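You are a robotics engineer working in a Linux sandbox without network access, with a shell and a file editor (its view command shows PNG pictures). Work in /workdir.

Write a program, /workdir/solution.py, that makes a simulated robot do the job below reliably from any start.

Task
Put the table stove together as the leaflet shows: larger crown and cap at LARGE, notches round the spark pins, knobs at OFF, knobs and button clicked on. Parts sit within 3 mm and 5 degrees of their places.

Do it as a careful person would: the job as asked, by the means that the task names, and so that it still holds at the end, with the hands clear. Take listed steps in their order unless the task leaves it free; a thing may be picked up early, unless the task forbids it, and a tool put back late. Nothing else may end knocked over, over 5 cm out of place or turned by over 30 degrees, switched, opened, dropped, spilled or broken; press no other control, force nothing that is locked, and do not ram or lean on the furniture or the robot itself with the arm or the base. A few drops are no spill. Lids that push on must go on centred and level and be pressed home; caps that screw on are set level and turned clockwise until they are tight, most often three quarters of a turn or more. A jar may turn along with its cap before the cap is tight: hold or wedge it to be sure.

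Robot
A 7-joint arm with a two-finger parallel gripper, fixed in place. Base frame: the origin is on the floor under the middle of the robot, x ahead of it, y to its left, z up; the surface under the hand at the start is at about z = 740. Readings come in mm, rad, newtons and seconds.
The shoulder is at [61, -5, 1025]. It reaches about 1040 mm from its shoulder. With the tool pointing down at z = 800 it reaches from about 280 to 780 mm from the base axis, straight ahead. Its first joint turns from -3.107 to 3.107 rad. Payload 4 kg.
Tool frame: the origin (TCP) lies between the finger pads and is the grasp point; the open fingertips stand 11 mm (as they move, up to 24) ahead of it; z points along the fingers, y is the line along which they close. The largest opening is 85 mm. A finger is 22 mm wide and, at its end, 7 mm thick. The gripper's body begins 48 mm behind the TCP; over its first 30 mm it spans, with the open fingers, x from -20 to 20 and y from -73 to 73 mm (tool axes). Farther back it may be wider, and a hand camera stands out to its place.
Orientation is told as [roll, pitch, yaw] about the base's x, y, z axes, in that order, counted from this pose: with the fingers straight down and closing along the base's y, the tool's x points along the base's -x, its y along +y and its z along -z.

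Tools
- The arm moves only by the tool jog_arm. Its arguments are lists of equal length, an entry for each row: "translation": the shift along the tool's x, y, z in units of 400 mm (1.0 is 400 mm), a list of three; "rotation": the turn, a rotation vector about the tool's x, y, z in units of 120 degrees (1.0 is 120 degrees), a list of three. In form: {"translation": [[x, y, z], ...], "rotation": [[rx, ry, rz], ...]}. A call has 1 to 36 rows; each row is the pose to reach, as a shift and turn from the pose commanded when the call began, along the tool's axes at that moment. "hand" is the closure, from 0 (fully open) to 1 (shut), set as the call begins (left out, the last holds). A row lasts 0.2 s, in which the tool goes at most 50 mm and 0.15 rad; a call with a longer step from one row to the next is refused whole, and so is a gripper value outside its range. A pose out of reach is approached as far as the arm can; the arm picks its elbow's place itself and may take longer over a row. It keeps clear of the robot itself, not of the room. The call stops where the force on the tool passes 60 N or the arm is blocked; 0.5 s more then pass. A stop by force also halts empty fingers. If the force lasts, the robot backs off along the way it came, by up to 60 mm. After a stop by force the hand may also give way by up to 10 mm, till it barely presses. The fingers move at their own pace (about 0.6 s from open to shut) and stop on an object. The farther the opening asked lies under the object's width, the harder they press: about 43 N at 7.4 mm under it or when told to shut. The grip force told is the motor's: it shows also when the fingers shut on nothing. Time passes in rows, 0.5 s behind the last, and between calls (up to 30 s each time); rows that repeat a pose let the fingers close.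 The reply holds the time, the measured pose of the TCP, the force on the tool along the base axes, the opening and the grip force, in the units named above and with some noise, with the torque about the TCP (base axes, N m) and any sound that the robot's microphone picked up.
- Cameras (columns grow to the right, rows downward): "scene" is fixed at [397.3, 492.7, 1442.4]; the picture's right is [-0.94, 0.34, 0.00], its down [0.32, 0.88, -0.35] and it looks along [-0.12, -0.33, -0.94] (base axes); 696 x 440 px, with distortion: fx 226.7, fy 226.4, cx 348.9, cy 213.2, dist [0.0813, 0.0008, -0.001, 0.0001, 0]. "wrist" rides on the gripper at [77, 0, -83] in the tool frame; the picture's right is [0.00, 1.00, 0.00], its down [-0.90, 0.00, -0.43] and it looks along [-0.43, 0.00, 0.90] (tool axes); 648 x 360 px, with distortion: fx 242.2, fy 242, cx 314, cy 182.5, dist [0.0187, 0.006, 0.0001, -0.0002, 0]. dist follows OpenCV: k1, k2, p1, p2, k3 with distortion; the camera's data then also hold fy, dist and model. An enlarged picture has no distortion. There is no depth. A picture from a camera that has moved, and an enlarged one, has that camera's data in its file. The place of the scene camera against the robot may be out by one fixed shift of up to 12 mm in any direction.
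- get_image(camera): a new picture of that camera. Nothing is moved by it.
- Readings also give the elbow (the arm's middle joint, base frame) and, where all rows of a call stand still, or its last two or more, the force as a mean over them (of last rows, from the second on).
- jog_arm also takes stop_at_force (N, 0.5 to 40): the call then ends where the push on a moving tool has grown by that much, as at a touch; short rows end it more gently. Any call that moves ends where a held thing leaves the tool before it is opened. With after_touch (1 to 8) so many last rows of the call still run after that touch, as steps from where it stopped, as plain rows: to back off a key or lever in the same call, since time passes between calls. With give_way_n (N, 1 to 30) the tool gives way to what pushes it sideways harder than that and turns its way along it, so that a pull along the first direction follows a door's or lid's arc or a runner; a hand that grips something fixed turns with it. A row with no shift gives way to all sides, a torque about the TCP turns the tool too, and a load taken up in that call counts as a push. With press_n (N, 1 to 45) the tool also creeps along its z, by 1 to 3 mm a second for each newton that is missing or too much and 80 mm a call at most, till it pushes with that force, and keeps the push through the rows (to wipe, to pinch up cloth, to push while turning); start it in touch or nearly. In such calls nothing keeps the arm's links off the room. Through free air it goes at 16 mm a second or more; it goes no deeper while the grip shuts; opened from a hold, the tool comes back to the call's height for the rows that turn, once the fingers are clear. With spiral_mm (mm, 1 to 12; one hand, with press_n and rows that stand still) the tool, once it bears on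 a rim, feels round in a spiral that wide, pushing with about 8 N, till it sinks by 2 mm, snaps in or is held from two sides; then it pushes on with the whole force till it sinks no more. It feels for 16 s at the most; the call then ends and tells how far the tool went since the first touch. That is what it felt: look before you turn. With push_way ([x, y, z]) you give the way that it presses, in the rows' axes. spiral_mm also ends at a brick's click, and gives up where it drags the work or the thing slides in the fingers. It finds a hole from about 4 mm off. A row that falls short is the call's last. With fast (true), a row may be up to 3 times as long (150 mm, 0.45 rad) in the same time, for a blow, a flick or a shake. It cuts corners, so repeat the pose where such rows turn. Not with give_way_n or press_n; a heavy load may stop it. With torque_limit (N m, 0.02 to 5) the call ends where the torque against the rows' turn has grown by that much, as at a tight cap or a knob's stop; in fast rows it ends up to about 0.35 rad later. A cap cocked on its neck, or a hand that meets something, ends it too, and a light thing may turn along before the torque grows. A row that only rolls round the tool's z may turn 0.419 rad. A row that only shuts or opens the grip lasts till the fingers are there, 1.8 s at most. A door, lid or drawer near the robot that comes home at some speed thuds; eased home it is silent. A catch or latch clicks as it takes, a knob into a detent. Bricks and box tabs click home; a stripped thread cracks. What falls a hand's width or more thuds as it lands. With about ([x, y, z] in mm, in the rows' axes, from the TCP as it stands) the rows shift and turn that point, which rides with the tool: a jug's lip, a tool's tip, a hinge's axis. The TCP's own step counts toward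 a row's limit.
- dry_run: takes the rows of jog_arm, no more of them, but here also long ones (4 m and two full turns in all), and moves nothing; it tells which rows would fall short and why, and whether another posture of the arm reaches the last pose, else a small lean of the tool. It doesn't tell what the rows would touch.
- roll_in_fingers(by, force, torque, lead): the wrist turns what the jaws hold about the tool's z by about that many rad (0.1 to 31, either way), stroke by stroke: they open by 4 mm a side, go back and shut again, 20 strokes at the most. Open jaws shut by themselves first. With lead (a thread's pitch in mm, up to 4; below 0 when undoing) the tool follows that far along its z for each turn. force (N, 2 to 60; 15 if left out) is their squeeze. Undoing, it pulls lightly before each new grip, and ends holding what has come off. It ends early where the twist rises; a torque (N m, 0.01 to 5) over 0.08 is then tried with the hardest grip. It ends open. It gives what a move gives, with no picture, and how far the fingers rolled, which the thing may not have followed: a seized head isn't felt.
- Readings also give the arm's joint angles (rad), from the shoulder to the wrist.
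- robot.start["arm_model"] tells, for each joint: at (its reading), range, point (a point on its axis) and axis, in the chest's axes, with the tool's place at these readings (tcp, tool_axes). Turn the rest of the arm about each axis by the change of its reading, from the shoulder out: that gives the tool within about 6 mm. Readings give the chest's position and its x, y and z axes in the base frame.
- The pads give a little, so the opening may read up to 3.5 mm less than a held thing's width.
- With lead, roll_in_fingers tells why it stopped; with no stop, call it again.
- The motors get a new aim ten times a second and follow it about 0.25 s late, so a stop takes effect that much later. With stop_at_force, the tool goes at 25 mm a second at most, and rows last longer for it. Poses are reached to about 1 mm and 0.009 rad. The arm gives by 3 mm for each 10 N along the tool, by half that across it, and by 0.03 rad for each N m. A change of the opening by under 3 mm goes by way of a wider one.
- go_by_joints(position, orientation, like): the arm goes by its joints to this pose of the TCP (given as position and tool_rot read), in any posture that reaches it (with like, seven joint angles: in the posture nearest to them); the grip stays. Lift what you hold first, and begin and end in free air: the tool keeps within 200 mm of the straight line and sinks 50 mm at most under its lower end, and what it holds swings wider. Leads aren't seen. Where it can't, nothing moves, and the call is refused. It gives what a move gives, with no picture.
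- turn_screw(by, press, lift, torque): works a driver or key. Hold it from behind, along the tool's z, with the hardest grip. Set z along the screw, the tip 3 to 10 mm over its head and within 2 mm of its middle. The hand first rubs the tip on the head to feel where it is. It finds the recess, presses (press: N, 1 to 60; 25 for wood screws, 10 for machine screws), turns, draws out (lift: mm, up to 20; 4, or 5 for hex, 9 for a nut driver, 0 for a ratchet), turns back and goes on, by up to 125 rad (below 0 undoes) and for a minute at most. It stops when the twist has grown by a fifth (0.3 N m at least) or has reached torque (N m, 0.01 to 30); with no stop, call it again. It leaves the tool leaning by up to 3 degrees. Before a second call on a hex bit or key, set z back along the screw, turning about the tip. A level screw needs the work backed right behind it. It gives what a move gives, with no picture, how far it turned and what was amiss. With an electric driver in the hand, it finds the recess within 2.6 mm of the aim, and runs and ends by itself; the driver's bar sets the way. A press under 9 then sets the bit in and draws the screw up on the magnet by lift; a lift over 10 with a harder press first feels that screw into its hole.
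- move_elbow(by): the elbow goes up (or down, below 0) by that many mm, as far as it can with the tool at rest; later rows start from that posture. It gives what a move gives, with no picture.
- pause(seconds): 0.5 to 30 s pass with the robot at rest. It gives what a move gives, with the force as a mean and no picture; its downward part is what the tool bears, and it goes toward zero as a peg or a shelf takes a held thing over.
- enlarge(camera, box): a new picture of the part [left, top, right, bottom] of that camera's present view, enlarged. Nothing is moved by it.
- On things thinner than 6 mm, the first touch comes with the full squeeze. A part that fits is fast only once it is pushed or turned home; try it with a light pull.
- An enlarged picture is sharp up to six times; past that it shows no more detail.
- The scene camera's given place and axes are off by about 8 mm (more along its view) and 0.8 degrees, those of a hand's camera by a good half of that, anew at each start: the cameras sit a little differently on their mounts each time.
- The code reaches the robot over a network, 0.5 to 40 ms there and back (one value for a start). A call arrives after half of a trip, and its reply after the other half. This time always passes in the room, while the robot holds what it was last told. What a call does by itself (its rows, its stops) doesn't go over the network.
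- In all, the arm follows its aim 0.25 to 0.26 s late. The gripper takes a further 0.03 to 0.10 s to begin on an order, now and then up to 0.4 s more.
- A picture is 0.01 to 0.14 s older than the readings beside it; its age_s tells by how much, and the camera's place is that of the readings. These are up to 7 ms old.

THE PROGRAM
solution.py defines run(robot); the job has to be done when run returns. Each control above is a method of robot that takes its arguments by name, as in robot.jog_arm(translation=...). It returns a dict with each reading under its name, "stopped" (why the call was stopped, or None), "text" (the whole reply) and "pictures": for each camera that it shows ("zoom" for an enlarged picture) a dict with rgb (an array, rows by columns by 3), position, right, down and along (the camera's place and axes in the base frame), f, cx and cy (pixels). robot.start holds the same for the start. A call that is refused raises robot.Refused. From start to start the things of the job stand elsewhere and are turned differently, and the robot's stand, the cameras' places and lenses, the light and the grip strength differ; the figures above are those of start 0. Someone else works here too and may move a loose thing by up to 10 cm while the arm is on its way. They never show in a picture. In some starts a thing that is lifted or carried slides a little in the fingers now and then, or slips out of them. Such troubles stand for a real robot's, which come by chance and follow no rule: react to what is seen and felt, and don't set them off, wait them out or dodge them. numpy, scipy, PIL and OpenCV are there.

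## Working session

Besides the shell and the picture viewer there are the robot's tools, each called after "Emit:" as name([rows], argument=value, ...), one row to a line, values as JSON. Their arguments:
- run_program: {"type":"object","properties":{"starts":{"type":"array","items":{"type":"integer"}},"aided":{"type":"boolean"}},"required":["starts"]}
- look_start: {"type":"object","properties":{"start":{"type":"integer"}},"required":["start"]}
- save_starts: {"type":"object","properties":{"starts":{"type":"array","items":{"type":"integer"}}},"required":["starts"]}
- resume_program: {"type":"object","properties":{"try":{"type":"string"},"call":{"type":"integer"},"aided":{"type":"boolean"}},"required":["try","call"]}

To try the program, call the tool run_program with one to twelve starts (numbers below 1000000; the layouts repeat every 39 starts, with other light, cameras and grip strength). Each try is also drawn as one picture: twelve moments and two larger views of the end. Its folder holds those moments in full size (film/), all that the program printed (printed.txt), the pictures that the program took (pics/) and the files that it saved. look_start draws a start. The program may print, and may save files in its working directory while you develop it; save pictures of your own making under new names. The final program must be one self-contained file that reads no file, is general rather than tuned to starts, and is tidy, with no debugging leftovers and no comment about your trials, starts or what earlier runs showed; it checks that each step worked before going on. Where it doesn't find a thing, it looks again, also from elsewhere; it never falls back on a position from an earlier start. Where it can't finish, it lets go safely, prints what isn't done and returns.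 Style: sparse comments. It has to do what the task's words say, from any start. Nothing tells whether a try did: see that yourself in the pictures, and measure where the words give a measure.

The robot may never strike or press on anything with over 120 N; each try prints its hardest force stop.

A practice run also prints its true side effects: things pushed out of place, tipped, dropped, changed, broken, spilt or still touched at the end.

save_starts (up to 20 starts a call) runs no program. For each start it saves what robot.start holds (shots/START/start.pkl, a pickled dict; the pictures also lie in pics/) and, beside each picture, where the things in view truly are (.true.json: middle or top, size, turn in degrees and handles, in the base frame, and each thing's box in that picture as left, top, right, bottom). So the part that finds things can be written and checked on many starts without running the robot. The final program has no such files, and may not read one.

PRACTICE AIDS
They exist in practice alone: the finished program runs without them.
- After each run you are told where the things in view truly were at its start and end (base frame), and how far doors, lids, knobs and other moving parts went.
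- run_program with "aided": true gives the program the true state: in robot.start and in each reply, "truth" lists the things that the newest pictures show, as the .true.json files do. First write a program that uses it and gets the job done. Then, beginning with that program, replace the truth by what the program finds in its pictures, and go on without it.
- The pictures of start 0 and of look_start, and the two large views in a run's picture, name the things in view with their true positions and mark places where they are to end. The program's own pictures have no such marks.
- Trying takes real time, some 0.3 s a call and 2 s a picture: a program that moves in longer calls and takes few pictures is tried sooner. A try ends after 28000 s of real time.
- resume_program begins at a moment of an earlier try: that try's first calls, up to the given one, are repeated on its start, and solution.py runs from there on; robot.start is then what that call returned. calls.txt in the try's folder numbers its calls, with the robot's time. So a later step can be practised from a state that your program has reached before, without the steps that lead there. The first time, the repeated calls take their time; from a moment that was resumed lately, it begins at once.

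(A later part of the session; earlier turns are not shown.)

Emit:
run_program(starts=[149,150,151,144,147,152], aided=true)

```text
start 149: the program ran to its end; ended at 352 s after 234 calls; force stops 0; side effects: none; picture: runs/039_start149/film.png
truly, at the start (base frame, mm): table stove middle [560.0, 130.0, 780.0], turned -90.0 degrees; drip pan middle [476.0, 583.0, 751.0], turned -92.0 degrees; large notched crown middle [672.0, 429.0, 754.0], turned 86.0 degrees; large flame cap middle [593.0, 427.0, 750.0], turned -90.0 degrees; square pan support middle [641.0, 577.0, 767.0], turned -90.0 degrees; knob bezel middle [505.0, 420.0, 753.0], turned -90.0 degrees; drip pan middle [461.0, -340.0, 751.0], turned -90.0 degrees; small notched crown middle [782.0, -209.0, 750.0], turned -4.0 degrees; small flame cap middle [593.0, -167.0, 750.0], turned -90.0 degrees; square pan support middle [630.0, -359.0, 766.0], turned -91.0 degrees; knob bezel middle [505.0, -160.0, 753.0], turned -90.0 degrees; pointer knob middle [373.0, 263.0, 752.0], turned -42.0 degrees; pointer knob middle [420.0, -135.0, 756.0], turned 80.0 degrees; spark button middle [450.0, -206.0, 751.0], turned -3.0 degrees
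truly, at the end (base frame, mm): table stove middle [560.0, 130.0, 780.0], turned -90.0 degrees; drip pan middle [580.0, 239.0, 802.0], turned -114.0 degrees; large notched crown middle [580.0, 240.0, 813.0], turned -179.0 degrees; large flame cap middle [580.0, 239.0, 825.0], turned 164.0 degrees; square pan support middle [641.0, 577.0, 767.0], turned -90.0 degrees; knob bezel middle [505.0, 420.0, 753.0], turned -90.0 degrees; drip pan middle [580.0, 19.0, 802.0], turned 0.0 degrees; small notched crown middle [581.0, 20.0, 813.0], turned -172.0 degrees; small flame cap middle [581.0, 20.0, 825.0], turned -39.0 degrees; square pan support middle [630.0, -359.0, 766.0], turned -91.0 degrees; knob bezel middle [505.0, -160.0, 753.0], turned -90.0 degrees; pointer knob middle [373.0, 263.0, 752.0], turned -42.0 degrees; pointer knob middle [420.0, -135.0, 756.0], turned 80.0 degrees; spark button middle [450.0, -206.0, 751.0], turned -3.0 degrees
Trying again: the large cap does not sit right.

start 150: the program ran to its end; ended at 441 s after 291 calls; force stops 0; side effects: none; picture: runs/039_start150/film.png
truly, at the start (base frame, mm): table stove middle [339.0, 382.0, 780.0], turned -45.0 degrees; drip pan middle [-19.0, 607.0, 751.0], turned -90.0 degrees; large notched crown middle [237.0, 705.0, 754.0], turned -139.0 degrees; large flame cap middle [153.0, 613.0, 750.0], turned -48.0 degrees; square pan support middle [88.0, 757.0, 767.0], turned -48.0 degrees; knob bezel middle [92.0, 549.0, 753.0], turned -48.0 degrees; drip pan middle [602.0, -21.0, 751.0], turned -45.0 degrees; small notched crown middle [688.0, 325.0, 750.0], turned 165.0 degrees; small flame cap middle [588.0, 193.0, 750.0], turned 24.0 degrees; square pan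 support middle [713.0, 123.0, 767.0], turned -45.0 degrees; knob bezel middle [506.0, 138.0, 753.0], turned -45.0 degrees; pointer knob middle [74.0, 388.0, 752.0], turned 179.0 degrees; pointer knob middle [447.0, 115.0, 756.0], turned 103.0 degrees; spark button middle [499.0, 64.0, 751.0], turned 133.0 degrees; small burner tray middle [622.0, 106.0, 745.0], turned -45.0 degrees
truly, at the end (base frame, mm): table stove middle [339.0, 382.0, 780.0], turned -45.0 degrees; drip pan middle [276.0, 473.0, 802.0], turned -83.0 degrees; large notched crown middle [276.0, 473.0, 813.0], turned -133.0 degrees; large flame cap middle [275.0, 474.0, 825.0], turned -146.0 degrees; square pan support middle [88.0, 757.0, 767.0], turned -48.0 degrees; knob bezel middle [92.0, 549.0, 753.0], turned -48.0 degrees; drip pan middle [432.0, 318.0, 802.0], turned 84.0 degrees; small notched crown middle [432.0, 318.0, 813.0], turned -137.0 degrees; small flame cap middle [432.0, 317.0, 825.0], turned 103.0 degrees; square pan support middle [713.0, 123.0, 767.0], turned -45.0 degrees; knob bezel middle [506.0, 138.0, 753.0], turned -45.0 degrees; pointer knob middle [74.0, 388.0, 752.0], turned 179.0 degrees; pointer knob middle [447.0, 115.0, 756.0], turned 103.0 degrees; spark button middle [499.0, 64.0, 751.0], turned 134.0 degrees; stove leaflet middle [544.0, 583.0, 873.0], turned -42.0 degrees
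Trying again: the large cap does not sit right.
Trying again: something is in the way at the small cap.
Trying again: the small cap does not sit right.

start 151: the program ran to its end; ended at 646 s after 409 calls; force stops 0; side effects: none; picture: runs/039_start151/film.png
truly, at the start (base frame, mm): table stove middle [460.0, -20.0, 780.0], turned -90.0 degrees; drip pan middle [353.0, 466.0, 751.0], turned 150.0 degrees; large notched crown middle [693.0, 243.0, 750.0], turned 32.0 degrees; large flame cap middle [586.0, 258.0, 750.0], turned 121.0 degrees; square pan support middle [541.0, 427.0, 767.0], turned -90.0 degrees; knob bezel middle [405.0, 270.0, 753.0], turned -90.0 degrees; drip pan middle [371.0, -487.0, 751.0], turned -91.0 degrees; small notched crown middle [591.0, -289.0, 754.0], turned -31.0 degrees; small flame cap middle [506.0, -317.0, 750.0], turned -91.0 degrees; square pan support middle [546.0, -558.0, 766.0], turned 17.0 degrees; knob bezel middle [418.0, -308.0, 753.0], turned -91.0 degrees; pointer knob middle [420.0, 330.0, 756.0], turned 2.0 degrees; pointer knob middle [270.0, -320.0, 752.0], turned 141.0 degrees; spark button middle [273.0, -479.0, 747.0], turned -6.0 degrees
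truly, at the end (base frame, mm): table stove middle [460.0, -20.0, 780.0], turned -90.0 degrees; drip pan middle [481.0, 89.0, 802.0], turned 37.0 degrees; large notched crown middle [481.0, 91.0, 813.0], turned 180.0 degrees; large flame cap middle [481.0, 91.0, 825.0], turned 170.0 degrees; square pan support middle [541.0, 427.0, 767.0], turned -90.0 degrees; knob bezel middle [405.0, 270.0, 753.0], turned -90.0 degrees; drip pan middle [481.0, -130.0, 802.0], turned -40.0 degrees; small notched crown middle [481.0, -130.0, 813.0], turned -180.0 degrees; small flame cap middle [481.0, -129.0, 825.0], turned -73.0 degrees; square pan support middle [546.0, -558.0, 766.0], turned 17.0 degrees; knob bezel middle [418.0, -308.0, 753.0], turned -91.0 degrees; pointer knob middle [420.0, 330.0, 756.0], turned 2.0 degrees; pointer knob middle [270.0, -320.0, 752.0], turned 141.0 degrees; spark button middle [273.0, -479.0, 747.0], turned -6.0 degrees; stove leaflet middle [738.0, -30.0, 873.0], turned -90.0 degrees
Trying again: the large cap does not sit right.
Trying again: the large cap slipped out of the fingers.
Trying again: the large cap slipped out of the fingers.
Trying again: the large cap is not between the fingers.
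Trying again: the small cap does not sit right.

start 144: the program ran to its end; ended at 469 s after 309 calls; force stops 0; side effects: none; picture: runs/039_start144/film.png
truly, at the start (base frame, mm): table stove middle [397.0, 438.0, 780.0], turned -45.0 degrees; drip pan middle [-21.0, 667.0, 751.0], turned -98.0 degrees; large notched crown middle [285.0, 734.0, 754.0], turned 95.0 degrees; large flame cap middle [188.0, 651.0, 750.0], turned -45.0 degrees; square pan support middle [116.0, 791.0, 767.0], turned -45.0 degrees; knob bezel middle [131.0, 583.0, 753.0], turned -45.0 degrees; drip pan middle [637.0, 15.0, 751.0], turned -45.0 degrees; small notched crown middle [651.0, 298.0, 754.0], turned -70.0 degrees; small flame cap middle [608.0, 231.0, 750.0], turned -45.0 degrees; square pan support middle [748.0, 158.0, 767.0], turned -45.0 degrees; knob bezel middle [541.0, 173.0, 753.0], turned -45.0 degrees; pointer knob middle [93.0, 448.0, 752.0], turned -93.0 degrees; pointer knob middle [331.0, 209.0, 752.0], turned -146.0 degrees; spark button middle [458.0, 52.0, 747.0], turned -146.0 degrees
truly, at the end (base frame, mm): table stove middle [397.0, 438.0, 780.0], turned -45.0 degrees; drip pan middle [332.0, 530.0, 802.0], turned -95.0 degrees; large notched crown middle [332.0, 530.0, 813.0], turned -135.0 degrees; large flame cap middle [332.0, 529.0, 825.0], turned -14.0 degrees; square pan support middle [116.0, 791.0, 767.0], turned -45.0 degrees; knob bezel middle [131.0, 583.0, 753.0], turned -45.0 degrees; drip pan middle [489.0, 374.0, 802.0], turned -43.0 degrees; small notched crown middle [489.0, 374.0, 813.0], turned -127.0 degrees; small flame cap middle [489.0, 375.0, 825.0], turned 8.0 degrees; square pan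 support middle [748.0, 158.0, 767.0], turned -45.0 degrees; knob bezel middle [541.0, 173.0, 753.0], turned -45.0 degrees; pointer knob middle [93.0, 448.0, 752.0], turned -93.0 degrees; pointer knob middle [331.0, 209.0, 752.0], turned -146.0 degrees; spark button middle [458.0, 52.0, 747.0], turned -146.0 degrees; stove leaflet middle [579.0, 644.0, 873.0], turned -44.0 degrees
Trying again: something is in the way at the drip pan.
Trying again: the small crown does not sit right.
Trying again: the large cap does not sit right.
Trying again: the arm was stopped on its way: stopped in row 15: the held thing left the tool; the commanded pose is now the measured one.

start 147: the program ran to its end; ended at 399 s after 267 calls; force stops 0; side effects: none; picture: runs/039_start147/film.png
truly, at the start (base frame, mm): table stove middle [445.0, 36.0, 780.0], turned -88.0 degrees; drip pan middle [298.0, 515.0, 751.0], turned -104.0 degrees; large notched crown middle [535.0, 327.0, 754.0], turned 145.0 degrees; large flame cap middle [443.0, 327.0, 750.0], turned -90.0 degrees; square pan support middle [491.0, 477.0, 767.0], turned -90.0 degrees; knob bezel middle [355.0, 320.0, 753.0], turned -90.0 degrees; drip pan middle [311.0, -440.0, 751.0], turned -90.0 degrees; small notched crown middle [574.0, -242.0, 754.0], turned 133.0 degrees; small flame cap middle [443.0, -267.0, 750.0], turned -90.0 degrees; square pan support middle [491.0, -417.0, 767.0], turned -90.0 degrees; knob bezel middle [355.0, -260.0, 753.0], turned -90.0 degrees; pointer knob middle [217.0, 388.0, 752.0], turned -177.0 degrees; pointer knob middle [232.0, -193.0, 752.0], turned 72.0 degrees; spark button middle [285.0, -321.0, 751.0], turned 178.0 degrees; small burner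 tray middle [415.0, -365.0, 745.0], turned -90.0 degrees
truly, at the end (base frame, mm): table stove middle [445.0, 36.0, 780.0], turned -88.0 degrees; drip pan middle [461.0, 147.0, 802.0], turned 169.0 degrees; large notched crown middle [461.0, 147.0, 813.0], turned -180.0 degrees; large flame cap middle [460.0, 148.0, 825.0], turned -53.0 degrees; square pan support middle [491.0, 477.0, 767.0], turned -90.0 degrees; knob bezel middle [355.0, 320.0, 753.0], turned -90.0 degrees; drip pan middle [468.0, -74.0, 802.0], turned 32.0 degrees; small notched crown middle [468.0, -73.0, 813.0], turned -179.0 degrees; small flame cap middle [469.0, -74.0, 825.0], turned -48.0 degrees; square pan support middle [491.0, -417.0, 767.0], turned -90.0 degrees; knob bezel middle [355.0, -260.0, 753.0], turned -90.0 degrees; pointer knob middle [217.0, 388.0, 752.0], turned -177.0 degrees; pointer knob middle [232.0, -193.0, 752.0], turned 72.0 degrees; spark button middle [285.0, -321.0, 751.0], turned 178.0 degrees; stove leaflet middle [724.0, 29.0, 873.0], turned -91.0 degrees
Trying again: the large cap does not sit right.
Trying again: the large crown does not sit right.

start 152: the program ran to its end; ended at 338 s after 225 calls; force stops 0; side effects: none; picture: runs/039_start152/film.png
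truly, at the start (base frame, mm): table stove middle [293.0, 411.0, 780.0], turned -46.0 degrees; drip pan middle [-77.0, 658.0, 751.0], turned 43.0 degrees; large notched crown middle [211.0, 726.0, 754.0], turned 44.0 degrees; large flame cap middle [134.0, 673.0, 750.0], turned 116.0 degrees; square pan support middle [45.0, 791.0, 767.0], turned -45.0 degrees; knob bezel middle [60.0, 583.0, 753.0], turned -45.0 degrees; drip pan middle [549.0, 23.0, 751.0], turned 11.0 degrees; small notched crown middle [588.0, 322.0, 754.0], turned 16.0 degrees; small flame cap middle [537.0, 231.0, 750.0], turned -45.0 degrees; square pan support middle [677.0, 158.0, 767.0], turned -45.0 degrees; knob bezel middle [470.0, 173.0, 753.0], turned -45.0 degrees; pointer knob middle [-23.0, 470.0, 752.0], turned -55.0 degrees; pointer knob middle [394.0, 130.0, 756.0], turned -141.0 degrees; spark button middle [382.0, 52.0, 747.0], turned -156.0 degrees; small burner tray middle [587.0, 141.0, 745.0], turned -45.0 degrees
truly, at the end (base frame, mm): table stove middle [293.0, 411.0, 780.0], turned -46.0 degrees; drip pan middle [229.0, 504.0, 802.0], turned -3.0 degrees; large notched crown middle [230.0, 503.0, 813.0], turned -133.0 degrees; large flame cap middle [231.0, 503.0, 825.0], turned 101.0 degrees; square pan support middle [45.0, 791.0, 767.0], turned -45.0 degrees; knob bezel middle [60.0, 583.0, 753.0], turned -45.0 degrees; drip pan middle [383.0, 347.0, 802.0], turned 27.0 degrees; small notched crown middle [383.0, 347.0, 813.0], turned -136.0 degrees; small flame cap middle [383.0, 348.0, 825.0], turned 60.0 degrees; square pan support middle [677.0, 158.0, 767.0], turned -45.0 degrees; knob bezel middle [470.0, 173.0, 753.0], turned -45.0 degrees; pointer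 knob middle [-23.0, 470.0, 752.0], turned -55.0 degrees; pointer knob middle [394.0, 130.0, 756.0], turned -141.0 degrees; spark button middle [382.0, 52.0, 747.0], turned -156.0 degrees; stove leaflet middle [554.0, 627.0, 873.0], turned -40.0 degrees
Trying again: the small cap does not sit right.
```

```bash
cd /workdir; for s in 149 144 147 151 150; do echo == $s; grep -n '>>>' runs/039_start$s/log.txt | cut -c1-120; done
```

```text
== 149
183:>>> HARNESS cocked large cap
187:>>> UNSEATED large cap
188:>>> Trying again: the large cap does not sit right.
191:>>> search large cap level
221:>>> put down leaning 0 call 170
222:>>> reopen large crown False
225:>>> reopen large crown True
232:>>> in its seat large crown
293:>>> HARNESS rubbed small cap
304:>>> HARNESS cocked small cap
== 144
71:>>> Trying again: something is in the way at the drip pan.
75:>>> search drip pan level
162:>>> UNSEATED small crown
163:>>> Trying again: the small crown does not sit right.
166:>>> search small crown level
230:>>> HARNESS cocked large cap
239:>>> FELT WRONG large cap
240:>>> UNSEATED large cap
241:>>> Trying again: the large cap does not sit right.
244:>>> search large cap level
272:>>> put down leaning 0 call 207
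273:>>> reopen large crown False
276:>>> reopen large crown True
283:>>> in its seat large crown
301:>>> Trying again: the arm was stopped on its way: stopped in row 15: the held thing left the tool; the commanded pos
313:>>> search large cap stray
353:>>> reopen small crown True
359:>>> in its seat small crown
384:>>> HARNESS rubbed small cap
395:>>> HARNESS cocked small cap
== 147
167:>>> HARNESS rubbed large cap
178:>>> HARNESS cocked large cap
187:>>> FELT WRONG large cap
188:>>> UNSEATED large cap
189:>>> Trying again: the large cap does not sit right.
192:>>> search large cap level
220:>>> put down leaning 0 call 165
221:>>> reopen large crown False
224:>>> reopen large crown True
259:>>> UNSEATED large crown
260:>>> Trying again: the large crown does not sit right.
263:>>> search large cap level
361:>>> HARNESS cocked small cap
== 151
182:>>> HARNESS rubbed large cap
193:>>> HARNESS cocked large cap
202:>>> FELT WRONG large cap
203:>>> UNSEATED large cap
204:>>> Trying again: the large cap does not sit right.
207:>>> search large cap level
225:>>> Trying again: the large cap slipped out of the fingers.
241:>>> search large cap stray
270:>>> put down leaning 0 call 210
271:>>> reopen large crown False
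274:>>> reopen large crown True
280:>>> in its seat large crown
303:>>> Trying again: the large cap slipped out of the fingers.
324:>>> search large cap stray
352:>>> put down leaning 0 call 279
353:>>> reopen large crown False
356:>>> reopen large crown True
362:>>> in its seat large crown
375:>>> Trying again: the large cap is not between the fingers.
379:>>> search large cap level
448:>>> HARNESS cocked small cap
457:>>> FELT WRONG small cap
458:>>> UNSEATED small cap
459:>>> Trying again: the small cap does not sit right.
462:>>> search small cap level
490:>>> put down leaning 0 call 377
491:>>> reopen small crown False
494:>>> reopen small crown True
500:>>> in its seat small crown
== 150
178:>>> HARNESS cocked large cap
182:>>> UNSEATED large cap
183:>>> Trying again: the large cap does not sit right.
186:>>> search large cap level
215:>>> put down leaning 0 call 162
216:>>> reopen large crown False
219:>>> reopen large crown True
226:>>> in its seat large crown
272:>>> Trying again: something is in the way at the small cap.
275:>>> search small cap level
300:>>> HARNESS rubbed small cap
311:>>> HARNESS cocked small cap
320:>>> FELT WRONG small cap
321:>>> UNSEATED small cap
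322:>>> Trying again: the small cap does not sit right.
325:>>> search small cap level
353:>>> put down leaning 0 call 259
354:>>> reopen small crown False
357:>>> reopen small crown True
363:>>> in its seat small crown
```

```bash
cd /workdir; sed -n '62,75p;140,200p' runs/039_start144/log.txt | cut -c1-210; echo; sed -n 224,300p runs/039_start147/log.txt | cut -c1-210
```

```text
  65 jog {'translation': 6} [574.4  13.  908.3] [ 0.29  0.52  0.39  1.69 -0.28  0.81  0.24] [ 0.1 -0.4 -0.1] 16.5 0.2 
66 recognise<examine drip pan score 0.95 sight 1.00 swell -0.1 [ 0.  -0.   0.   0.1 -0.4 -0. ] [636.5  15.1 745.2] lean 0.9 TRUE d=[-0.6  0.1  1.2] yaw 0 tilt 0
  67 jog {'translation': 4, 'hand': 0.8} [574.4  13.  908.2] [ 0.29  0.52  0.39  1.69 -0.28  0.81  0.24] [-0.4  0.   0. ] 16.5 0.0 
  68 jog {'translation': 5} [637.2  74.5 825.3] [ 0.46  0.9   0.46  1.27 -0.18  1.05 -0.08] [0.  0.3 0.2] 16.5 0.0 
69 measure<approach drip pan score 0.90 sight 1.00 swell -0.2 [ 0.5  0.1 -0.3  0.4  0.8  0. ] [637.   15.2 744.9] lean 0.1 TRUE d=[-0.1  0.2  0.9] yaw -0 tilt 0
69 measure<approach drip pan score 0.89 sight 0.93 swell -0.2 [ 0.  0.  0. -0.  0.  0.] [637.   15.2 744.9] lean 0.1 TRUE d=[-0.   0.2  0.9] yaw -0 tilt 0
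69 measure<approach drip pan score 0.87 sight 0.93 swell -0.1 [-0.1 -0.1  0.8 -0.   0.   0. ] [636.9  15.1 744.7] lean 0.0 TRUE d=[-0.1  0.1  0.7] yaw -0 tilt 0
  70 jog {'translation': 2} [637.8  73.7 819.9] [ 0.45  0.92  0.45  1.25 -0.19  1.06 -0.08] [ 0.4 -0.2  0.9] 16.5 0.0 
  71 jog {'translation': 9, 'stop_at_force': 4} [637.3  72.5 784.7] [ 0.44  0.96  0.43  1.28 -0.2   0.99 -0.08] [-0.6  0.3  0.3] 16.5 0.0 stopped in row 9: the force on the tool changed by as much a
>>> Trying again: something is in the way at the drip pan.
  72 jog {'translation': 2} [638.1  73.1 804.8] [ 0.44  0.93  0.44  1.26 -0.19  1.03 -0.08] [ 0.5 -0.3  0.5] 16.5 0.0 
  73 jog {'translation': 6} [576.6  64.5 959.4] [ 0.36  0.47  0.35  1.57 -0.2   0.96  0.18] [ 0.5  0.1 -0.2] 16.5 0.1 
75 recognise<examine drip pan score 0.97 sight 1.00 swell -0.2 [ 0. -0.  0. -0. -0.  0.] [583.4  49.6 745.3] lean 0.3 TRUE d=[-0.7  0.6  1.3] yaw -0 tilt 0
>>> search drip pan level
118 measure<approach small crown score 0.98 sight 1.00 swell 0.1 [ 0. -0. -0.  0. -0.  0.] [650.4 297.8 744. ] lean 0.2 TRUE d=[-0.6 -0.2  0. ] yaw -0 tilt 0
118 measure<approach small crown score 0.98 sight 1.00 swell 0.1 [ 0.1  0.  -0.1 -0.   0.   0. ] [650.5 297.7 743.9] lean 0.0 TRUE d=[-0.5 -0.3 -0.1] yaw -0 tilt 0
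  119 jog {'translation': 2} [650.3 297.8 820.5] [ 0.43  1.05 -0.09  0.86  0.08  1.23  1.58] [-0.2  0.4 -0.5] 60.8 0.1 
  120 jog {'translation': 10, 'stop_at_force': 4} [650.1 297.9 775. ] [ 0.43  1.1  -0.09  0.9   0.09  1.14  1.58] [ 0.  -0.1 -0.4] 60.8 0.1 
  121 jog {'translation': 4, 'hand': 0.5823529411764705} [650.1 297.8 775. ] [ 0.43  1.1  -0.09  0.9   0.09  1.14  1.58] [-1.3 -0.7  0.8] 49.7 35.7 
122 pick<fill small crown score 0.93 sight 0.81 swell 0.1 [ 0.5  0.3 -0.3  0.5 -0.1  0.2] [649.6 297.2 743.9] lean 0.5 TRUE d=[-0.3  0.3 -0.1] yaw -0 tilt 1
122 pick<fill small crown score 0.93 sight 0.81 swell 0.1 [-0.  0. -0.  0. -0. -0.] [649.6 297.2 743.9] lean 0.6 TRUE d=[-0.3  0.2 -0.1] yaw -0 tilt 1
122 pick<fill small crown score 0.93 sight 0.81 swell 0.1 [-0.  0. -0.  0. -0. -0.] [649.6 297.2 743.9] lean 0.6 TRUE d=[-0.3  0.3 -0.1] yaw -0 tilt 1
122 pick<fill small crown score 0.93 sight 0.81 swell 0.1 [-0.  0. -0.  0. -0. -0.] [649.6 297.2 743.9] lean 0.6 TRUE d=[-0.3  0.2 -0.1] yaw -0 tilt 1
  123 jog {'translation': 3} [649.6 297.2 805.1] [ 0.43  1.07 -0.09  0.88  0.09  1.2   1.58] [-0.2 -0.3 -0.5] 49.7 35.5 
  124 jog {'translation': 13} [487.9 375.  868.8] [ 0.81  0.77  0.16  1.3  -0.12  1.08  0.33] [-0.5 -0.1  0.3] 49.7 35.4 
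125 check_load<g small crown score 0.94 sight 0.80 swell 0.1 [ 0.  0.  0.  0. -0. -0.] [487.  374.5 837.5] lean 0.3 TRUE d=[-1.   0.5 -0.5] yaw 0 tilt 0
125 check_load<g small crown score 0.94 sight 0.80 swell 0.1 [ 0.1  0.   0.1  0.  -0.  -0. ] [487.  374.5 837.5] lean 0.2 TRUE d=[-1.   0.5 -0.5] yaw 0 tilt 0
125 check_load<g small crown score 0.93 sight 0.80 swell 0.1 [ 0.  0.  0.  0. -0. -0.] [487.  374.5 837.5] lean 0.3 TRUE d=[-1.   0.5 -0.5] yaw 0 tilt 0
slide small crown [-0.  0.  0. -0.  0. -0.] 49.7
  126 jog {'translation': 2} [487.7 376.2 864.4] [ 0.81  0.78  0.16  1.3  -0.12  1.07  0.32] [ 1.   0.4 -1.1] 49.7 36.2 
  127 jog {'translation': 11, 'stop_at_force': 6} [487.5 374.9 834.2] [ 0.8   0.81  0.15  1.34 -0.13  0.99  0.33] [ 0.5 -0.7  3.9] 48.8 35.9 
down small crown [ 0.  -0.  -0.4 -0.1  0.2 -0.4] False [ 0.5 -0.7  3.9]
home small crown True [ 0.  -0.  -0.4 -0.1  0.2 -0.4] []
  128 jog {'translation': 4, 'hand': 0.28823529411764703} [487.5 374.9 834.2] [ 0.8   0.81  0.15  1.34 -0.13  0.99  0.33] [ 0.1 -0.1  0.4] 60.9 0.0 
  129 jog {'translation': 3} [487.8 374.4 877.6] [ 0.8   0.75  0.15  1.3  -0.11  1.09  0.32] [-0.1  0.  -0.2] 60.9 0.1 
130 looks_seated<is_seated small crown score 0.95 sight 1.00 swell 0.1 [ 0.4 -0.6 -0.3 -0.  -0.  -7.4] [487.1 375.1 802.8] lean 0.0 TRUE d=[-0.9  0.1 -0.2] yaw -15 tilt 0
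>>> UNSEATED small crown
>>> Trying again: the small crown does not sit right.
  131 jog {'translation': 2} [487.3 374.2 896.9] [ 0.8   0.73  0.15  1.27 -0.11  1.14  0.31] [0.  0.  0.4] 60.9 0.1 
  132 jog {'translation': 5} [ 440.8  333.3 1009.9] [ 0.85  0.38  0.21  1.52 -0.1   1.08  0.09] [ 1.1 -0.6 -0.2] 60.9 0.0 
>>> search small crown level
  134 jog {'translation': 4} [441.2 334.6 932.7] [ 0.87  0.46  0.22  1.67 -0.14  0.85  0.12] [0.4 0.1 0.3] 60.3 0.0 
  136 jog {'translation': 12} [487.4 376.2 947.2] [0.85 0.82 0.03 0.97 0.21 1.51 0.96] [-0.6  0.3  0.1] 60.3 0.1 
  138 jog {'translation': 19} [488.9 374.3 947. ] [ 0.72  0.84  0.3   0.95 -0.42  1.59 -0.75] [ 0.3  0.3 -0.4] 60.8 0.0 
  139 jog {'translation': 2} [488.8 374.5 947.1] [ 0.73  0.82  0.32  0.98 -0.44  1.56 -0.82] [-1.9 -0.3  0. ] 60.2 0.1 
140 stray3 small crown score 0.94 sight 1.00 swell -0.0 [-0.  0.  0.  0. -0.  0.] [487.3 375.  803. ] lean 0.1 TRUE d=[-0.7  0.  -0. ] yaw -0 tilt 0
  141 jog {'translation': 4, 'hand': 0.28823529411764703} [488.9 374.5 947.2] [ 0.73  0.82  0.32  0.98 -0.44  1.56 -0.82] [0.3 0.4 0.9] 61.0 0.0 
  142 jog {'translation': 11} [487.7 374.9 884.3] [ 0.8   0.75  0.15  1.28 -0.12  1.12  0.11] [-0.2 -0.2 -0.3] 61.0 0.1 
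143 measure<approach small crown score 0.95 sight 1.00 swell -0.0 [-0.1 -0.2  0.  -0.1  0.1 -0. ] [487.1 375.2 803. ] lean 0.1 TRUE d=[-0.8  0.2 -0. ] yaw -0 tilt 0
143 measure<approach small crown score 0.97 sight 1.00 swell 0.1 [-0.  0. -0.  0.  0.  0.] [487.1 375.2 803. ] lean 0.1 TRUE d=[-0.8  0.2 -0. ] yaw -0 tilt 0
  144 jog {'translation': 2} [486.7 374.8 879.7] [ 0.8   0.76  0.15  1.29 -0.12  1.11  0.11] [ 0.2 -0.1  0.4] 60.4 0.2 
  145 jog {'translation': 10, 'stop_at_force': 4} [486.8 375.4 833.6] [ 0.79  0.81  0.14  1.33 -0.12  1.    0.12] [-0.4  0.1 -0.2] 60.4 0.0 
  146 jog {'translation': 4, 'hand': 0.5823529411764705} [488.  375.3 833.6] [ 0.8   0.81  0.14  1.34 -0.12  1.    0.11] [ 0.8 -1.  -0.4] 49.6 35.8 
147 pick<fill small crown score 0.93 sight 0.79 swell 0.1 [ 1.1 -0.6 -0.3  0.  -0.1 -0.1] [487.2 375.6 803. ] lean 0.2 TRUE d=[-0.8  0.6 -0. ] yaw -0 tilt 0
147 pick<fill small crown score 0.92 sight 0.79 swell 0.1 [ 0. -0.  0.  0. -0.  0.] [487.2 375.6 803. ] lean 0.2 TRUE d=[-0.8  0.6 -0. ] yaw -0 tilt 0
147 pick<fill small crown score 0.93 sight 0.79 swell 0.1 [ 0.1  0.   0.1  0.  -0.1  0. ] [487.2 375.6 803. ] lean 0.1 TRUE d=[-0.8  0.6  0. ] yaw -0 tilt 0
147 pick<fill small crown score 0.92 sight 0.79 swell 0.1 [ 0.  0.  0.  0. -0.  0.] [487.2 375.6 803. ] lean 0.2 TRUE d=[-0.8  0.6 -0. ] yaw -0 tilt 0
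  148 jog {'translation': 2} [486.7 375.1 864.8] [ 0.8   0.77  0.14  1.31 -0.11  1.07  0.11] [ 0.1 -0.7 -0.7] 49.6 35.7 
  149 jog {'translation': 3} [487.4 375.8 868. ] [ 0.82  0.77  0.18  1.31 -0.13  1.08 -0.01] [ 0.6  0.2 -1.3] 49.6 35.7 
150 check_load<g small crown score 0.92 sight 0.79 swell 0.1 [-0. -0. -0. -0. -0. -0.] [486.5 375.5 837.2] lean 0.2 TRUE d=[-0.5  0.5  0.2] yaw -0 tilt 0
150 check_load<g small crown score 0.92 sight 0.79 swell 0.1 [ 0.  -0.   0.  -0.  -0.1  0. ] [486.5 375.5 837.3] lean 0.2 TRUE d=[-0.5  0.6  0.3] yaw -0 tilt 0
150 check_load<g small crown score 0.92 sight 0.79 swell 0.1 [-0. -0. -0. -0. -0. -0.] [486.5 375.5 837.2] lean 0.2 TRUE d=[-0.5  0.5  0.2] yaw -0 tilt 0
slide small crown [-0.  0.  0.  0.  0. -0.] 49.6
  151 jog {'translation': 2} [487.5 375.7 864.3] [ 0.82  0.77  0.18  1.31 -0.13  1.07 -0.01] [-0.4  0.5 -0.3] 49.6 35.8 
  152 jog {'translation': 11, 'stop_at_force': 6} [488.1 374.8 833.7] [ 0.81  0.81  0.17  1.35 -0.14  0.99 -0.01] [2.2 1.1 2.2] 49.6 36.0 
down small crown [-0.5  0.7 -0.3  0.2  0.2 -0.2] False [2.2 1.1 2.2]
home small crown True [-0.5  0.7 -0.3  0.2  0.2 -0.2] []
  153 jog {'translation': 4, 'hand': 0.28823529411764703} [487.6 374.9 832.2] [ 0.81  0.81  0.17  1.35 -0.14  0.99 -0.01] [-0.1 -0.6  0.1] 60.8 0.0 
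  154 jog {'translation': 4} [487.9 374.9 877. ] [ 0.81  0.76  0.17  1.3  -0.12  1.09 -0.02] [-0.1  1.   0.5] 60.8 0.1 
155 looks_seated<is_seated small crown score 0.98 sight 1.00 swell 0.1 [ 0.4 -0.3 -0.2 -0.   0.  -0.3] [487.3 375.  803. ] lean 0.0 TRUE d=[-0.7 -0.  -0. ] yaw -0 tilt 0
seated small crown
  156 jog {'translation': 12} [174.8 589.3 879.1] [ 1.36  0.72 -0.03  1.38  0.02  0.88 -0.01] [-0.4 -0.2  0.2] 60.8 0.0 
157 recognise<examine large cap score 1.00 sight 1.00 swell 0.0 [-0.   0.   0.   0.3  0.2 -0.1] [187.3 650.7 743.4] lean 0.7 TRUE d=[-0.7 -0.4 -1. ] yaw -0 tilt 0
  158 jog {'translation': 4, 'hand': 0.15999999999999992} [174.9 589.2 879.2] [ 1.36  0.72 -0.03  1.38  0.02  0.88 -0.01] [-0.1  0.   0.7] 71.4 0.1 
  159 jog {'translation': 6} [187.8 649.7 817.1] [ 1.35  1.05 -0.08  0.88  0.07  1.2   0.32] [ 0.7  0.4 -0.7] 71.4 0.1 

>>> reopen large crown True
  168 jog {'translation': 10} [404.7 124.  936.5] [ 0.41  0.16  0.09  2.09 -0.04  0.72  0.05] [ 0.   0.2 -0.2] 71.9 0.0 
  170 jog {'translation': 12} [461.3 150.9 949.4] [ 0.49  0.49 -0.05  1.57  0.26  1.26  0.82] [ 0.9 -0.2  0.1] 71.9 0.0 
  172 jog {'translation': 19} [463.3 145.3 950.8] [ 0.43  0.51  0.36  1.56 -0.37  1.33 -0.62] [ 0.4  1.2 -0.5] 71.9 0.0 
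  173 jog {'translation': 2} [463.3 145.3 950.3] [ 0.43  0.5   0.38  1.58 -0.39  1.31 -0.68] [-0.6 -0.7 -0.2] 71.9 0.1 
174 stray3 large crown score 0.94 sight 1.00 swell -0.1 [-0.  0.  0.  0.  0.  0.] [462.2 146.1 803.3] lean 0.2 TRUE d=[0.2 0.1 0.3] yaw 0 tilt 0
  175 jog {'translation': 4, 'hand': 0.1941176470588235} [463.4 145.3 950.3] [ 0.43  0.5   0.38  1.58 -0.39  1.31 -0.68] [ 0.3 -0.2  1.2] 68.9 0.1 
  176 jog {'translation': 11} [461.7 146.7 882.2] [ 0.46  0.47  0.15  1.82 -0.08  0.85  0.08] [0.2 0.6 0.7] 68.9 0.0 
177 measure<approach large crown score 0.94 sight 1.00 swell -0.1 [-0.2 -0.5  0.  -0.2  0.  -0. ] [462.3 146.5 803.3] lean 0.0 TRUE d=[0.4 0.6 0.3] yaw 0 tilt 0
177 measure<approach large crown score 0.94 sight 1.00 swell -0.0 [-0. -0.  0. -0.  0. -0.] [462.3 146.5 803.3] lean 0.0 TRUE d=[0.4 0.6 0.3] yaw 0 tilt 0
  178 jog {'translation': 2} [461.4 145.8 877.1] [ 0.45  0.48  0.15  1.83 -0.09  0.84  0.08] [ 0.1 -0.2 -0.6] 68.9 0.2 
  179 jog {'translation': 9, 'stop_at_force': 4} [463.  145.8 832.6] [ 0.44  0.56  0.13  1.87 -0.1   0.72  0.1 ] [0.1 0.1 0.3] 68.9 0.0 
  180 jog {'translation': 4, 'hand': 0.4882352941176471} [462.6 145.9 833.3] [ 0.43  0.56  0.13  1.88 -0.1   0.71  0.1 ] [-1.1  0.3 -1.2] 57.6 23.8 
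181 pick<fill large crown score 0.96 sight 0.80 swell 0.1 [-0.4 -1.2  0.5 -0.2  0.  -0.2] [462.2 146.4 803.7] lean 0.3 TRUE d=[ 0.2  0.5 -0.3] yaw -0 tilt 0
181 pick<fill large crown score 0.96 sight 0.80 swell 0.1 [ 0.  -0.   0.1 -0.  -0.   0. ] [462.3 146.4 803.8] lean 0.3 TRUE d=[ 0.3  0.5 -0.2] yaw -0 tilt 0
181 pick<fill large crown score 0.96 sight 0.80 swell 0.1 [ 0.1 -0.   0.1 -0.  -0.   0. ] [462.3 146.4 803.8] lean 0.2 TRUE d=[ 0.3  0.5 -0.2] yaw -0 tilt 0
181 pick<fill large crown score 0.96 sight 0.80 swell 0.1 [ 0. -0.  0. -0. -0.  0.] [462.3 146.4 803.8] lean 0.3 TRUE d=[ 0.3  0.5 -0.2] yaw -0 tilt 0
  182 jog {'translation': 3} [461.7 146.7 862.8] [ 0.44  0.5   0.14  1.85 -0.09  0.79  0.09] [-0.1  0.5 -0.3] 57.6 24.1 
  183 jog {'translation': 3} [461.5 145.7 867.9] [ 0.46  0.49  0.17  1.85 -0.12  0.81 -0.02] [ 0.6 -1.  -0.5] 57.6 23.7 
184 check_load<g large crown score 0.91 sight 0.80 swell 0.1 [-0. -0. -0. -0. -0.  0.] [461.3 146.6 838.5] lean 0.1 TRUE d=[0.3 0.6 0.5] yaw 0 tilt 0
184 check_load<g large crown score 0.90 sight 0.80 swell 0.1 [-0. -0. -0. -0. -0.  0.] [461.3 146.7 838.6] lean 0.1 TRUE d=[0.3 0.6 0.6] yaw -0 tilt 0
184 check_load<g large crown score 0.90 sight 0.80 swell 0.1 [-0. -0. -0. -0. -0.  0.] [461.3 146.6 838.5] lean 0.1 TRUE d=[0.3 0.6 0.5] yaw 0 tilt 0
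slide large crown [ 0.  0.  0. -0. -0. -0.] 57.6
  185 jog {'translation': 2} [461.8 147.1 863.1] [ 0.48  0.5   0.2   1.85 -0.14  0.8   0.  ] [ 0.4  0.6 -0.4] 57.6 23.7 
  186 jog {'translation': 11, 'stop_at_force': 6} [462.3 147.7 838.5] [ 0.47  0.55  0.18  1.87 -0.15  0.73  0.01] [ 0.4 -1.1  0.6] 57.6 23.4 stopped in row 11: the force on the tool changed by as much 
down large crown [-0.6 -0.3  5.7 -0.1  0.   0.2] True [ 0.4 -1.1  0.6]
187 check_load<g large crown score 0.96 sight 0.80 swell 0.1 [-0.2 -0.  -0.1  0.  -0.   0. ] [461.8 148.2 808.9] lean 0.2 TRUE d=[-0.2  0.2 -0.1] yaw 0 tilt 0
187 check_load<g large crown score 0.96 sight 0.80 swell 0.1 [-0.  -0.   0.   0.  -0.2  0. ] [462.  148.2 809.1] lean 0.3 TRUE d=[-0.1  0.2  0.1] yaw 0 tilt 0
187 check_load<g large crown score 0.96 sight 0.80 swell 0.1 [-0.2 -0.  -0.1  0.  -0.   0. ] [461.8 148.2 808.9] lean 0.2 TRUE d=[-0.2  0.2 -0.1] yaw 0 tilt 0
slide large crown [ 0.  0.  0. -0. -0. -0.] 57.6
  188 jog {'translation': 4, 'press_n': 12, 'spiral_mm': 3} [458.5 146.6 830.9] [ 0.48  0.56  0.19  1.9  -0.15  0.69 -0.02] [-0.8 -1.2  1.1] 56.2 24.2 stopped in row 4: it sank and bears again, or is held from 
home large crown True [ 3.   0.9 -1.9  0.4  0.5 -1.3] []
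  189 jog {'translation': 4, 'hand': 0.1941176470588235} [458.4 146.9 830.9] [ 0.48  0.56  0.19  1.9  -0.15  0.69 -0.03] [-0.2  0.9  0.6] 68.2 0.1 
  190 jog {'translation': 3} [458.5 147.9 876.3] [ 0.5   0.47  0.2   1.85 -0.12  0.82 -0.05] [ 0.3  0.  -0.2] 68.2 0.1 
191 looks_seated<is_seated large crown score 0.93 sight 1.00 swell 0.0 [-0.5 -1.1  0.2 -0.   0.1 -6.7] [461.9 148.1 803.5] lean 0.1 TRUE d=[0.9 1.1 0.5] yaw -15 tilt 0
>>> UNSEATED large crown
>>> Trying again: the large crown does not sit right.
  192 jog {'translation': 2} [458.6 147.4 895.7] [ 0.51  0.44  0.21  1.83 -0.11  0.88 -0.06] [-0.2  0.3 -0.4] 68.2 0.1 
  193 jog {'translation': 5} [ 418.3  131.3 1013.1] [ 0.5   0.15  0.18  1.82 -0.03  1.09  0.04] [-0.4  1.1  0.1] 68.2 0.0 
>>> search large cap level
  195 jog {'translation': 4} [403.6 127.4 935.8] [ 0.5   0.17  0.17  2.09 -0.04  0.72  0.04] [-0.3  1.1  0.5] 68.2 0.1 
  197 jog {'translation': 12} [461.5 150.5 951.2] [0.53 0.48 0.02 1.58 0.23 1.25 0.85] [-0.5  0.3  0.8] 68.2 0.1 
  199 jog {'translation': 19} [463.  145.3 951.9] [ 0.47  0.52  0.43  1.57 -0.4   1.34 -0.59] [-0.2 -0.1  0.1] 68.2 0.0 
  200 jog {'translation': 2} [463.1 144.9 951.4] [ 0.47  0.5   0.45  1.59 -0.42  1.32 -0.65] [-0.2  0.6  1.1] 68.2 0.0 
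201 stray3 large crown score 0.94 sight 1.00 swell -0.1 [ 0. -0.  0. -0. -0. -0.] [461.4 147.4 803.1] lean 0.2 TRUE d=[0.4 0.5 0.1] yaw 0 tilt 0
  202 jog {'translation': 4, 'hand': 0.1941176470588235} [463.2 144.9 951.4] [ 0.47  0.5   0.45  1.59 -0.42  1.32 -0.65] [ 0.8 -0.2  0.3] 68.2 0.0 
  203 jog {'translation': 11} [460.9 147.4 883.6] [ 0.5   0.47  0.21  1.82 -0.12  0.86  0.12] [ 0.1  0.2 -0.5] 68.2 0.0 
204 measure<approach large crown score 0.95 sight 1.00 swell -0.1 [-0.3 -0.5 -0.1 -0.2 -0.  -0. ] [461.6 148.  803.1] lean 0.1 TRUE d=[0.6 1.  0.1] yaw 0 tilt 0
204 measure<approach large crown score 0.96 sight 1.00 swell -0.0 [-0. -0.  0.  0. -0.  0.] [461.6 148.  803.1] lean 0.1 TRUE d=[0.7 1.  0.1] yaw 0 tilt 0
  205 jog {'translation': 2} [461.1 147.6 878.1] [ 0.5   0.48  0.21  1.83 -0.12  0.85  0.12] [-0.3  0.6  0.1] 68.2 0.0 
  206 jog {'translation': 10, 'stop_at_force': 4} [460.7 147.  833.7] [ 0.49  0.56  0.2   1.88 -0.16  0.72  0.15] [0.5 0.7 0.4] 68.2 0.0 
  207 jog {'translation': 4, 'hand': 0.4882352941176471} [461.3 147.1 833.5] [ 0.48  0.56  0.2   1.88 -0.16  0.72  0.16] [-0.6  0.7  0.7] 57.4 23.6 
208 pick<fill large crown score 0.97 sight 0.80 swell 0.1 [ 0.  -1.2 -0.  -0.5 -0.   0.2] [461.9 147.9 803.5] lean 0.4 TRUE d=[-0.1  0.9  0.5] yaw 0 tilt 0
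208 pick<fill large crown score 0.97 sight 0.80 swell 0.1 [-0. -0. -0. -0. -0.  0.] [462.  147.9 803.5] lean 0.4 TRUE d=[-0.1  0.9  0.5] yaw 0 tilt 0
208 pick<fill large crown score 0.97 sight 0.80 swell 0.1 [-0. -0. -0. -0. -0.  0.] [461.9 147.9 803.5] lean 0.4 TRUE d=[-0.1  0.9  0.5] yaw 0 tilt 0
208 pick<fill large crown score 0.97 sight 0.80 swell 0.1 [-0. -0. -0. -0. -0.  0.] [461.9 147.9 803.5] lean 0.4 TRUE d=[-0.1  0.9  0.5] yaw 0 tilt 0
  209 jog {'translation': 2} [461.5 147.7 863.5] [ 0.49  0.51  0.21  1.84 -0.14  0.81  0.14] [ 0.9 -0.2 -0.9] 57.4 23.8 
  210 jog {'translation': 3} [460.7 146.7 867.1] [ 0.5   0.5   0.24  1.84 -0.18  0.82  0.03] [-0.2  1.3 -0.4] 57.4 24.0 
211 check_load<g large crown score 0.92 sight 0.80 swell 0.1 [-0.  0. -0.  0. -0. -0.] [461.4 147.8 837.1] lean 0.3 TRUE d=[0.5 0.8 0.1] yaw -0 tilt 0
211 check_load<g large crown score 0.92 sight 0.80 swell 0.1 [-0.  0. -0.  0.  0. -0.] [461.4 147.8 837.1] lean 0.3 TRUE d=[0.5 0.8 0. ] yaw -0 tilt 0
211 check_load<g large crown score 0.92 sight 0.80 swell 0.1 [-0.  0. -0.  0.  0. -0.] [461.4 147.8 837. ] lean 0.3 TRUE d=[0.5 0.8 0. ] yaw -0 tilt 0
slide large crown [ 0.  0.  0. -0. -0.  0.] 57.4
  212 jog {'translation': 2} [461.  147.  862.7] [ 0.5   0.51  0.23  1.85 -0.18  0.81  0.03] [ 0.1 -0.3 -0.9] 57.4 23.5 
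  213 jog {'translation': 11, 'stop_at_force': 6} [461.1 146.4 833.7] [ 0.49  0.56  0.22  1.88 -0.2   0.73  0.05] [-0.3 -0.3  0.3] 57.4 23.8 stopped in row 11: the force on the tool changed by as much 
down large crown [-0.3  0.6 -0.  -0.2 -0.1 -0. ] True [-0.3 -0.3  0.3]
home large crown True [-0.3  0.6 -0.  -0.2 -0.1 -0. ] []
  214 jog {'translation': 4, 'hand': 0.1941176470588235} [460.5 147.1 833.8] [ 0.49  0.56  0.22  1.88 -0.2   0.72  0.05] [-0.5 -0.4 -1. ] 68.7 0.1 
  215 jog {'translation': 3} [459.9 146.9 878.3] [ 0.5   0.48  0.24  1.83 -0.17  0.85  0.02] [ 0.3  0.2 -0.8] 68.7 0.1 
216 looks_seated<is_seated large crown score 0.97 sight 1.00 swell -0.0 [-0.5 -0.5 -0.   0.   0.  -0.1] [461.9 147.5 803.2] lean 0.0 TRUE d=[-0.1  0.5  0.2] yaw -0 tilt 0
seated large crown
  217 jog {'translation': 10} [292.7 402.3 878.6] [ 1.02  0.46 -0.04  1.88  0.03  0.63 -0.02] [-0.3 -0.7  0.2] 68.7 0.1 
218 recognise<examine large cap score 1.00 sight 1.00 swell 0.0 [ 0.  -0.   0.  -0.  -0.2  0. ] [324.5 456.  743.5] lean 1.0 TRUE d=[ 0.4  0.9 -0.9] yaw 0 tilt 0
  219 jog {'translation': 4, 'hand': 0.15999999999999992} [292.9 402.1 878.7] [ 1.02  0.46 -0.04  1.88  0.03  0.63 -0.02] [ 0.4 -0.6 -0.4] 72.3 0.1 
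  220 jog {'translation': 5} [325.  455.4 815.7] [ 1.03  0.75 -0.01  1.55  0.01  0.83  0.02] [ 0.6 -0.5 -0.1] 72.3 0.1 
221 measure<approach large cap score 0.99 sight 1.00 swell -0.3 [-0.2 -0.1  0.5 -1.   1.3  0. ] [324.3 455.9 744. ] lean 0.7 TRUE d=[ 0.4  1.  -0.4] yaw -0 tilt 0
221 measure<approach large cap score 0.97 sight 1.00 swell -0.2 [-0.  0. -0.  0. -0.  0.] [324.3 455.9 744. ] lean 0.7 TRUE d=[ 0.4  1.  -0.4] yaw -0 tilt 0
221 measure<approach large cap score 0.96 sight 1.00 swell 0.1 [ 0.  0. -0. -0.  0.  0.] [324.3 455.9 744. ] lean 0.0 TRUE d=[ 0.3  0.9 -0.4] yaw -0 tilt 0
```

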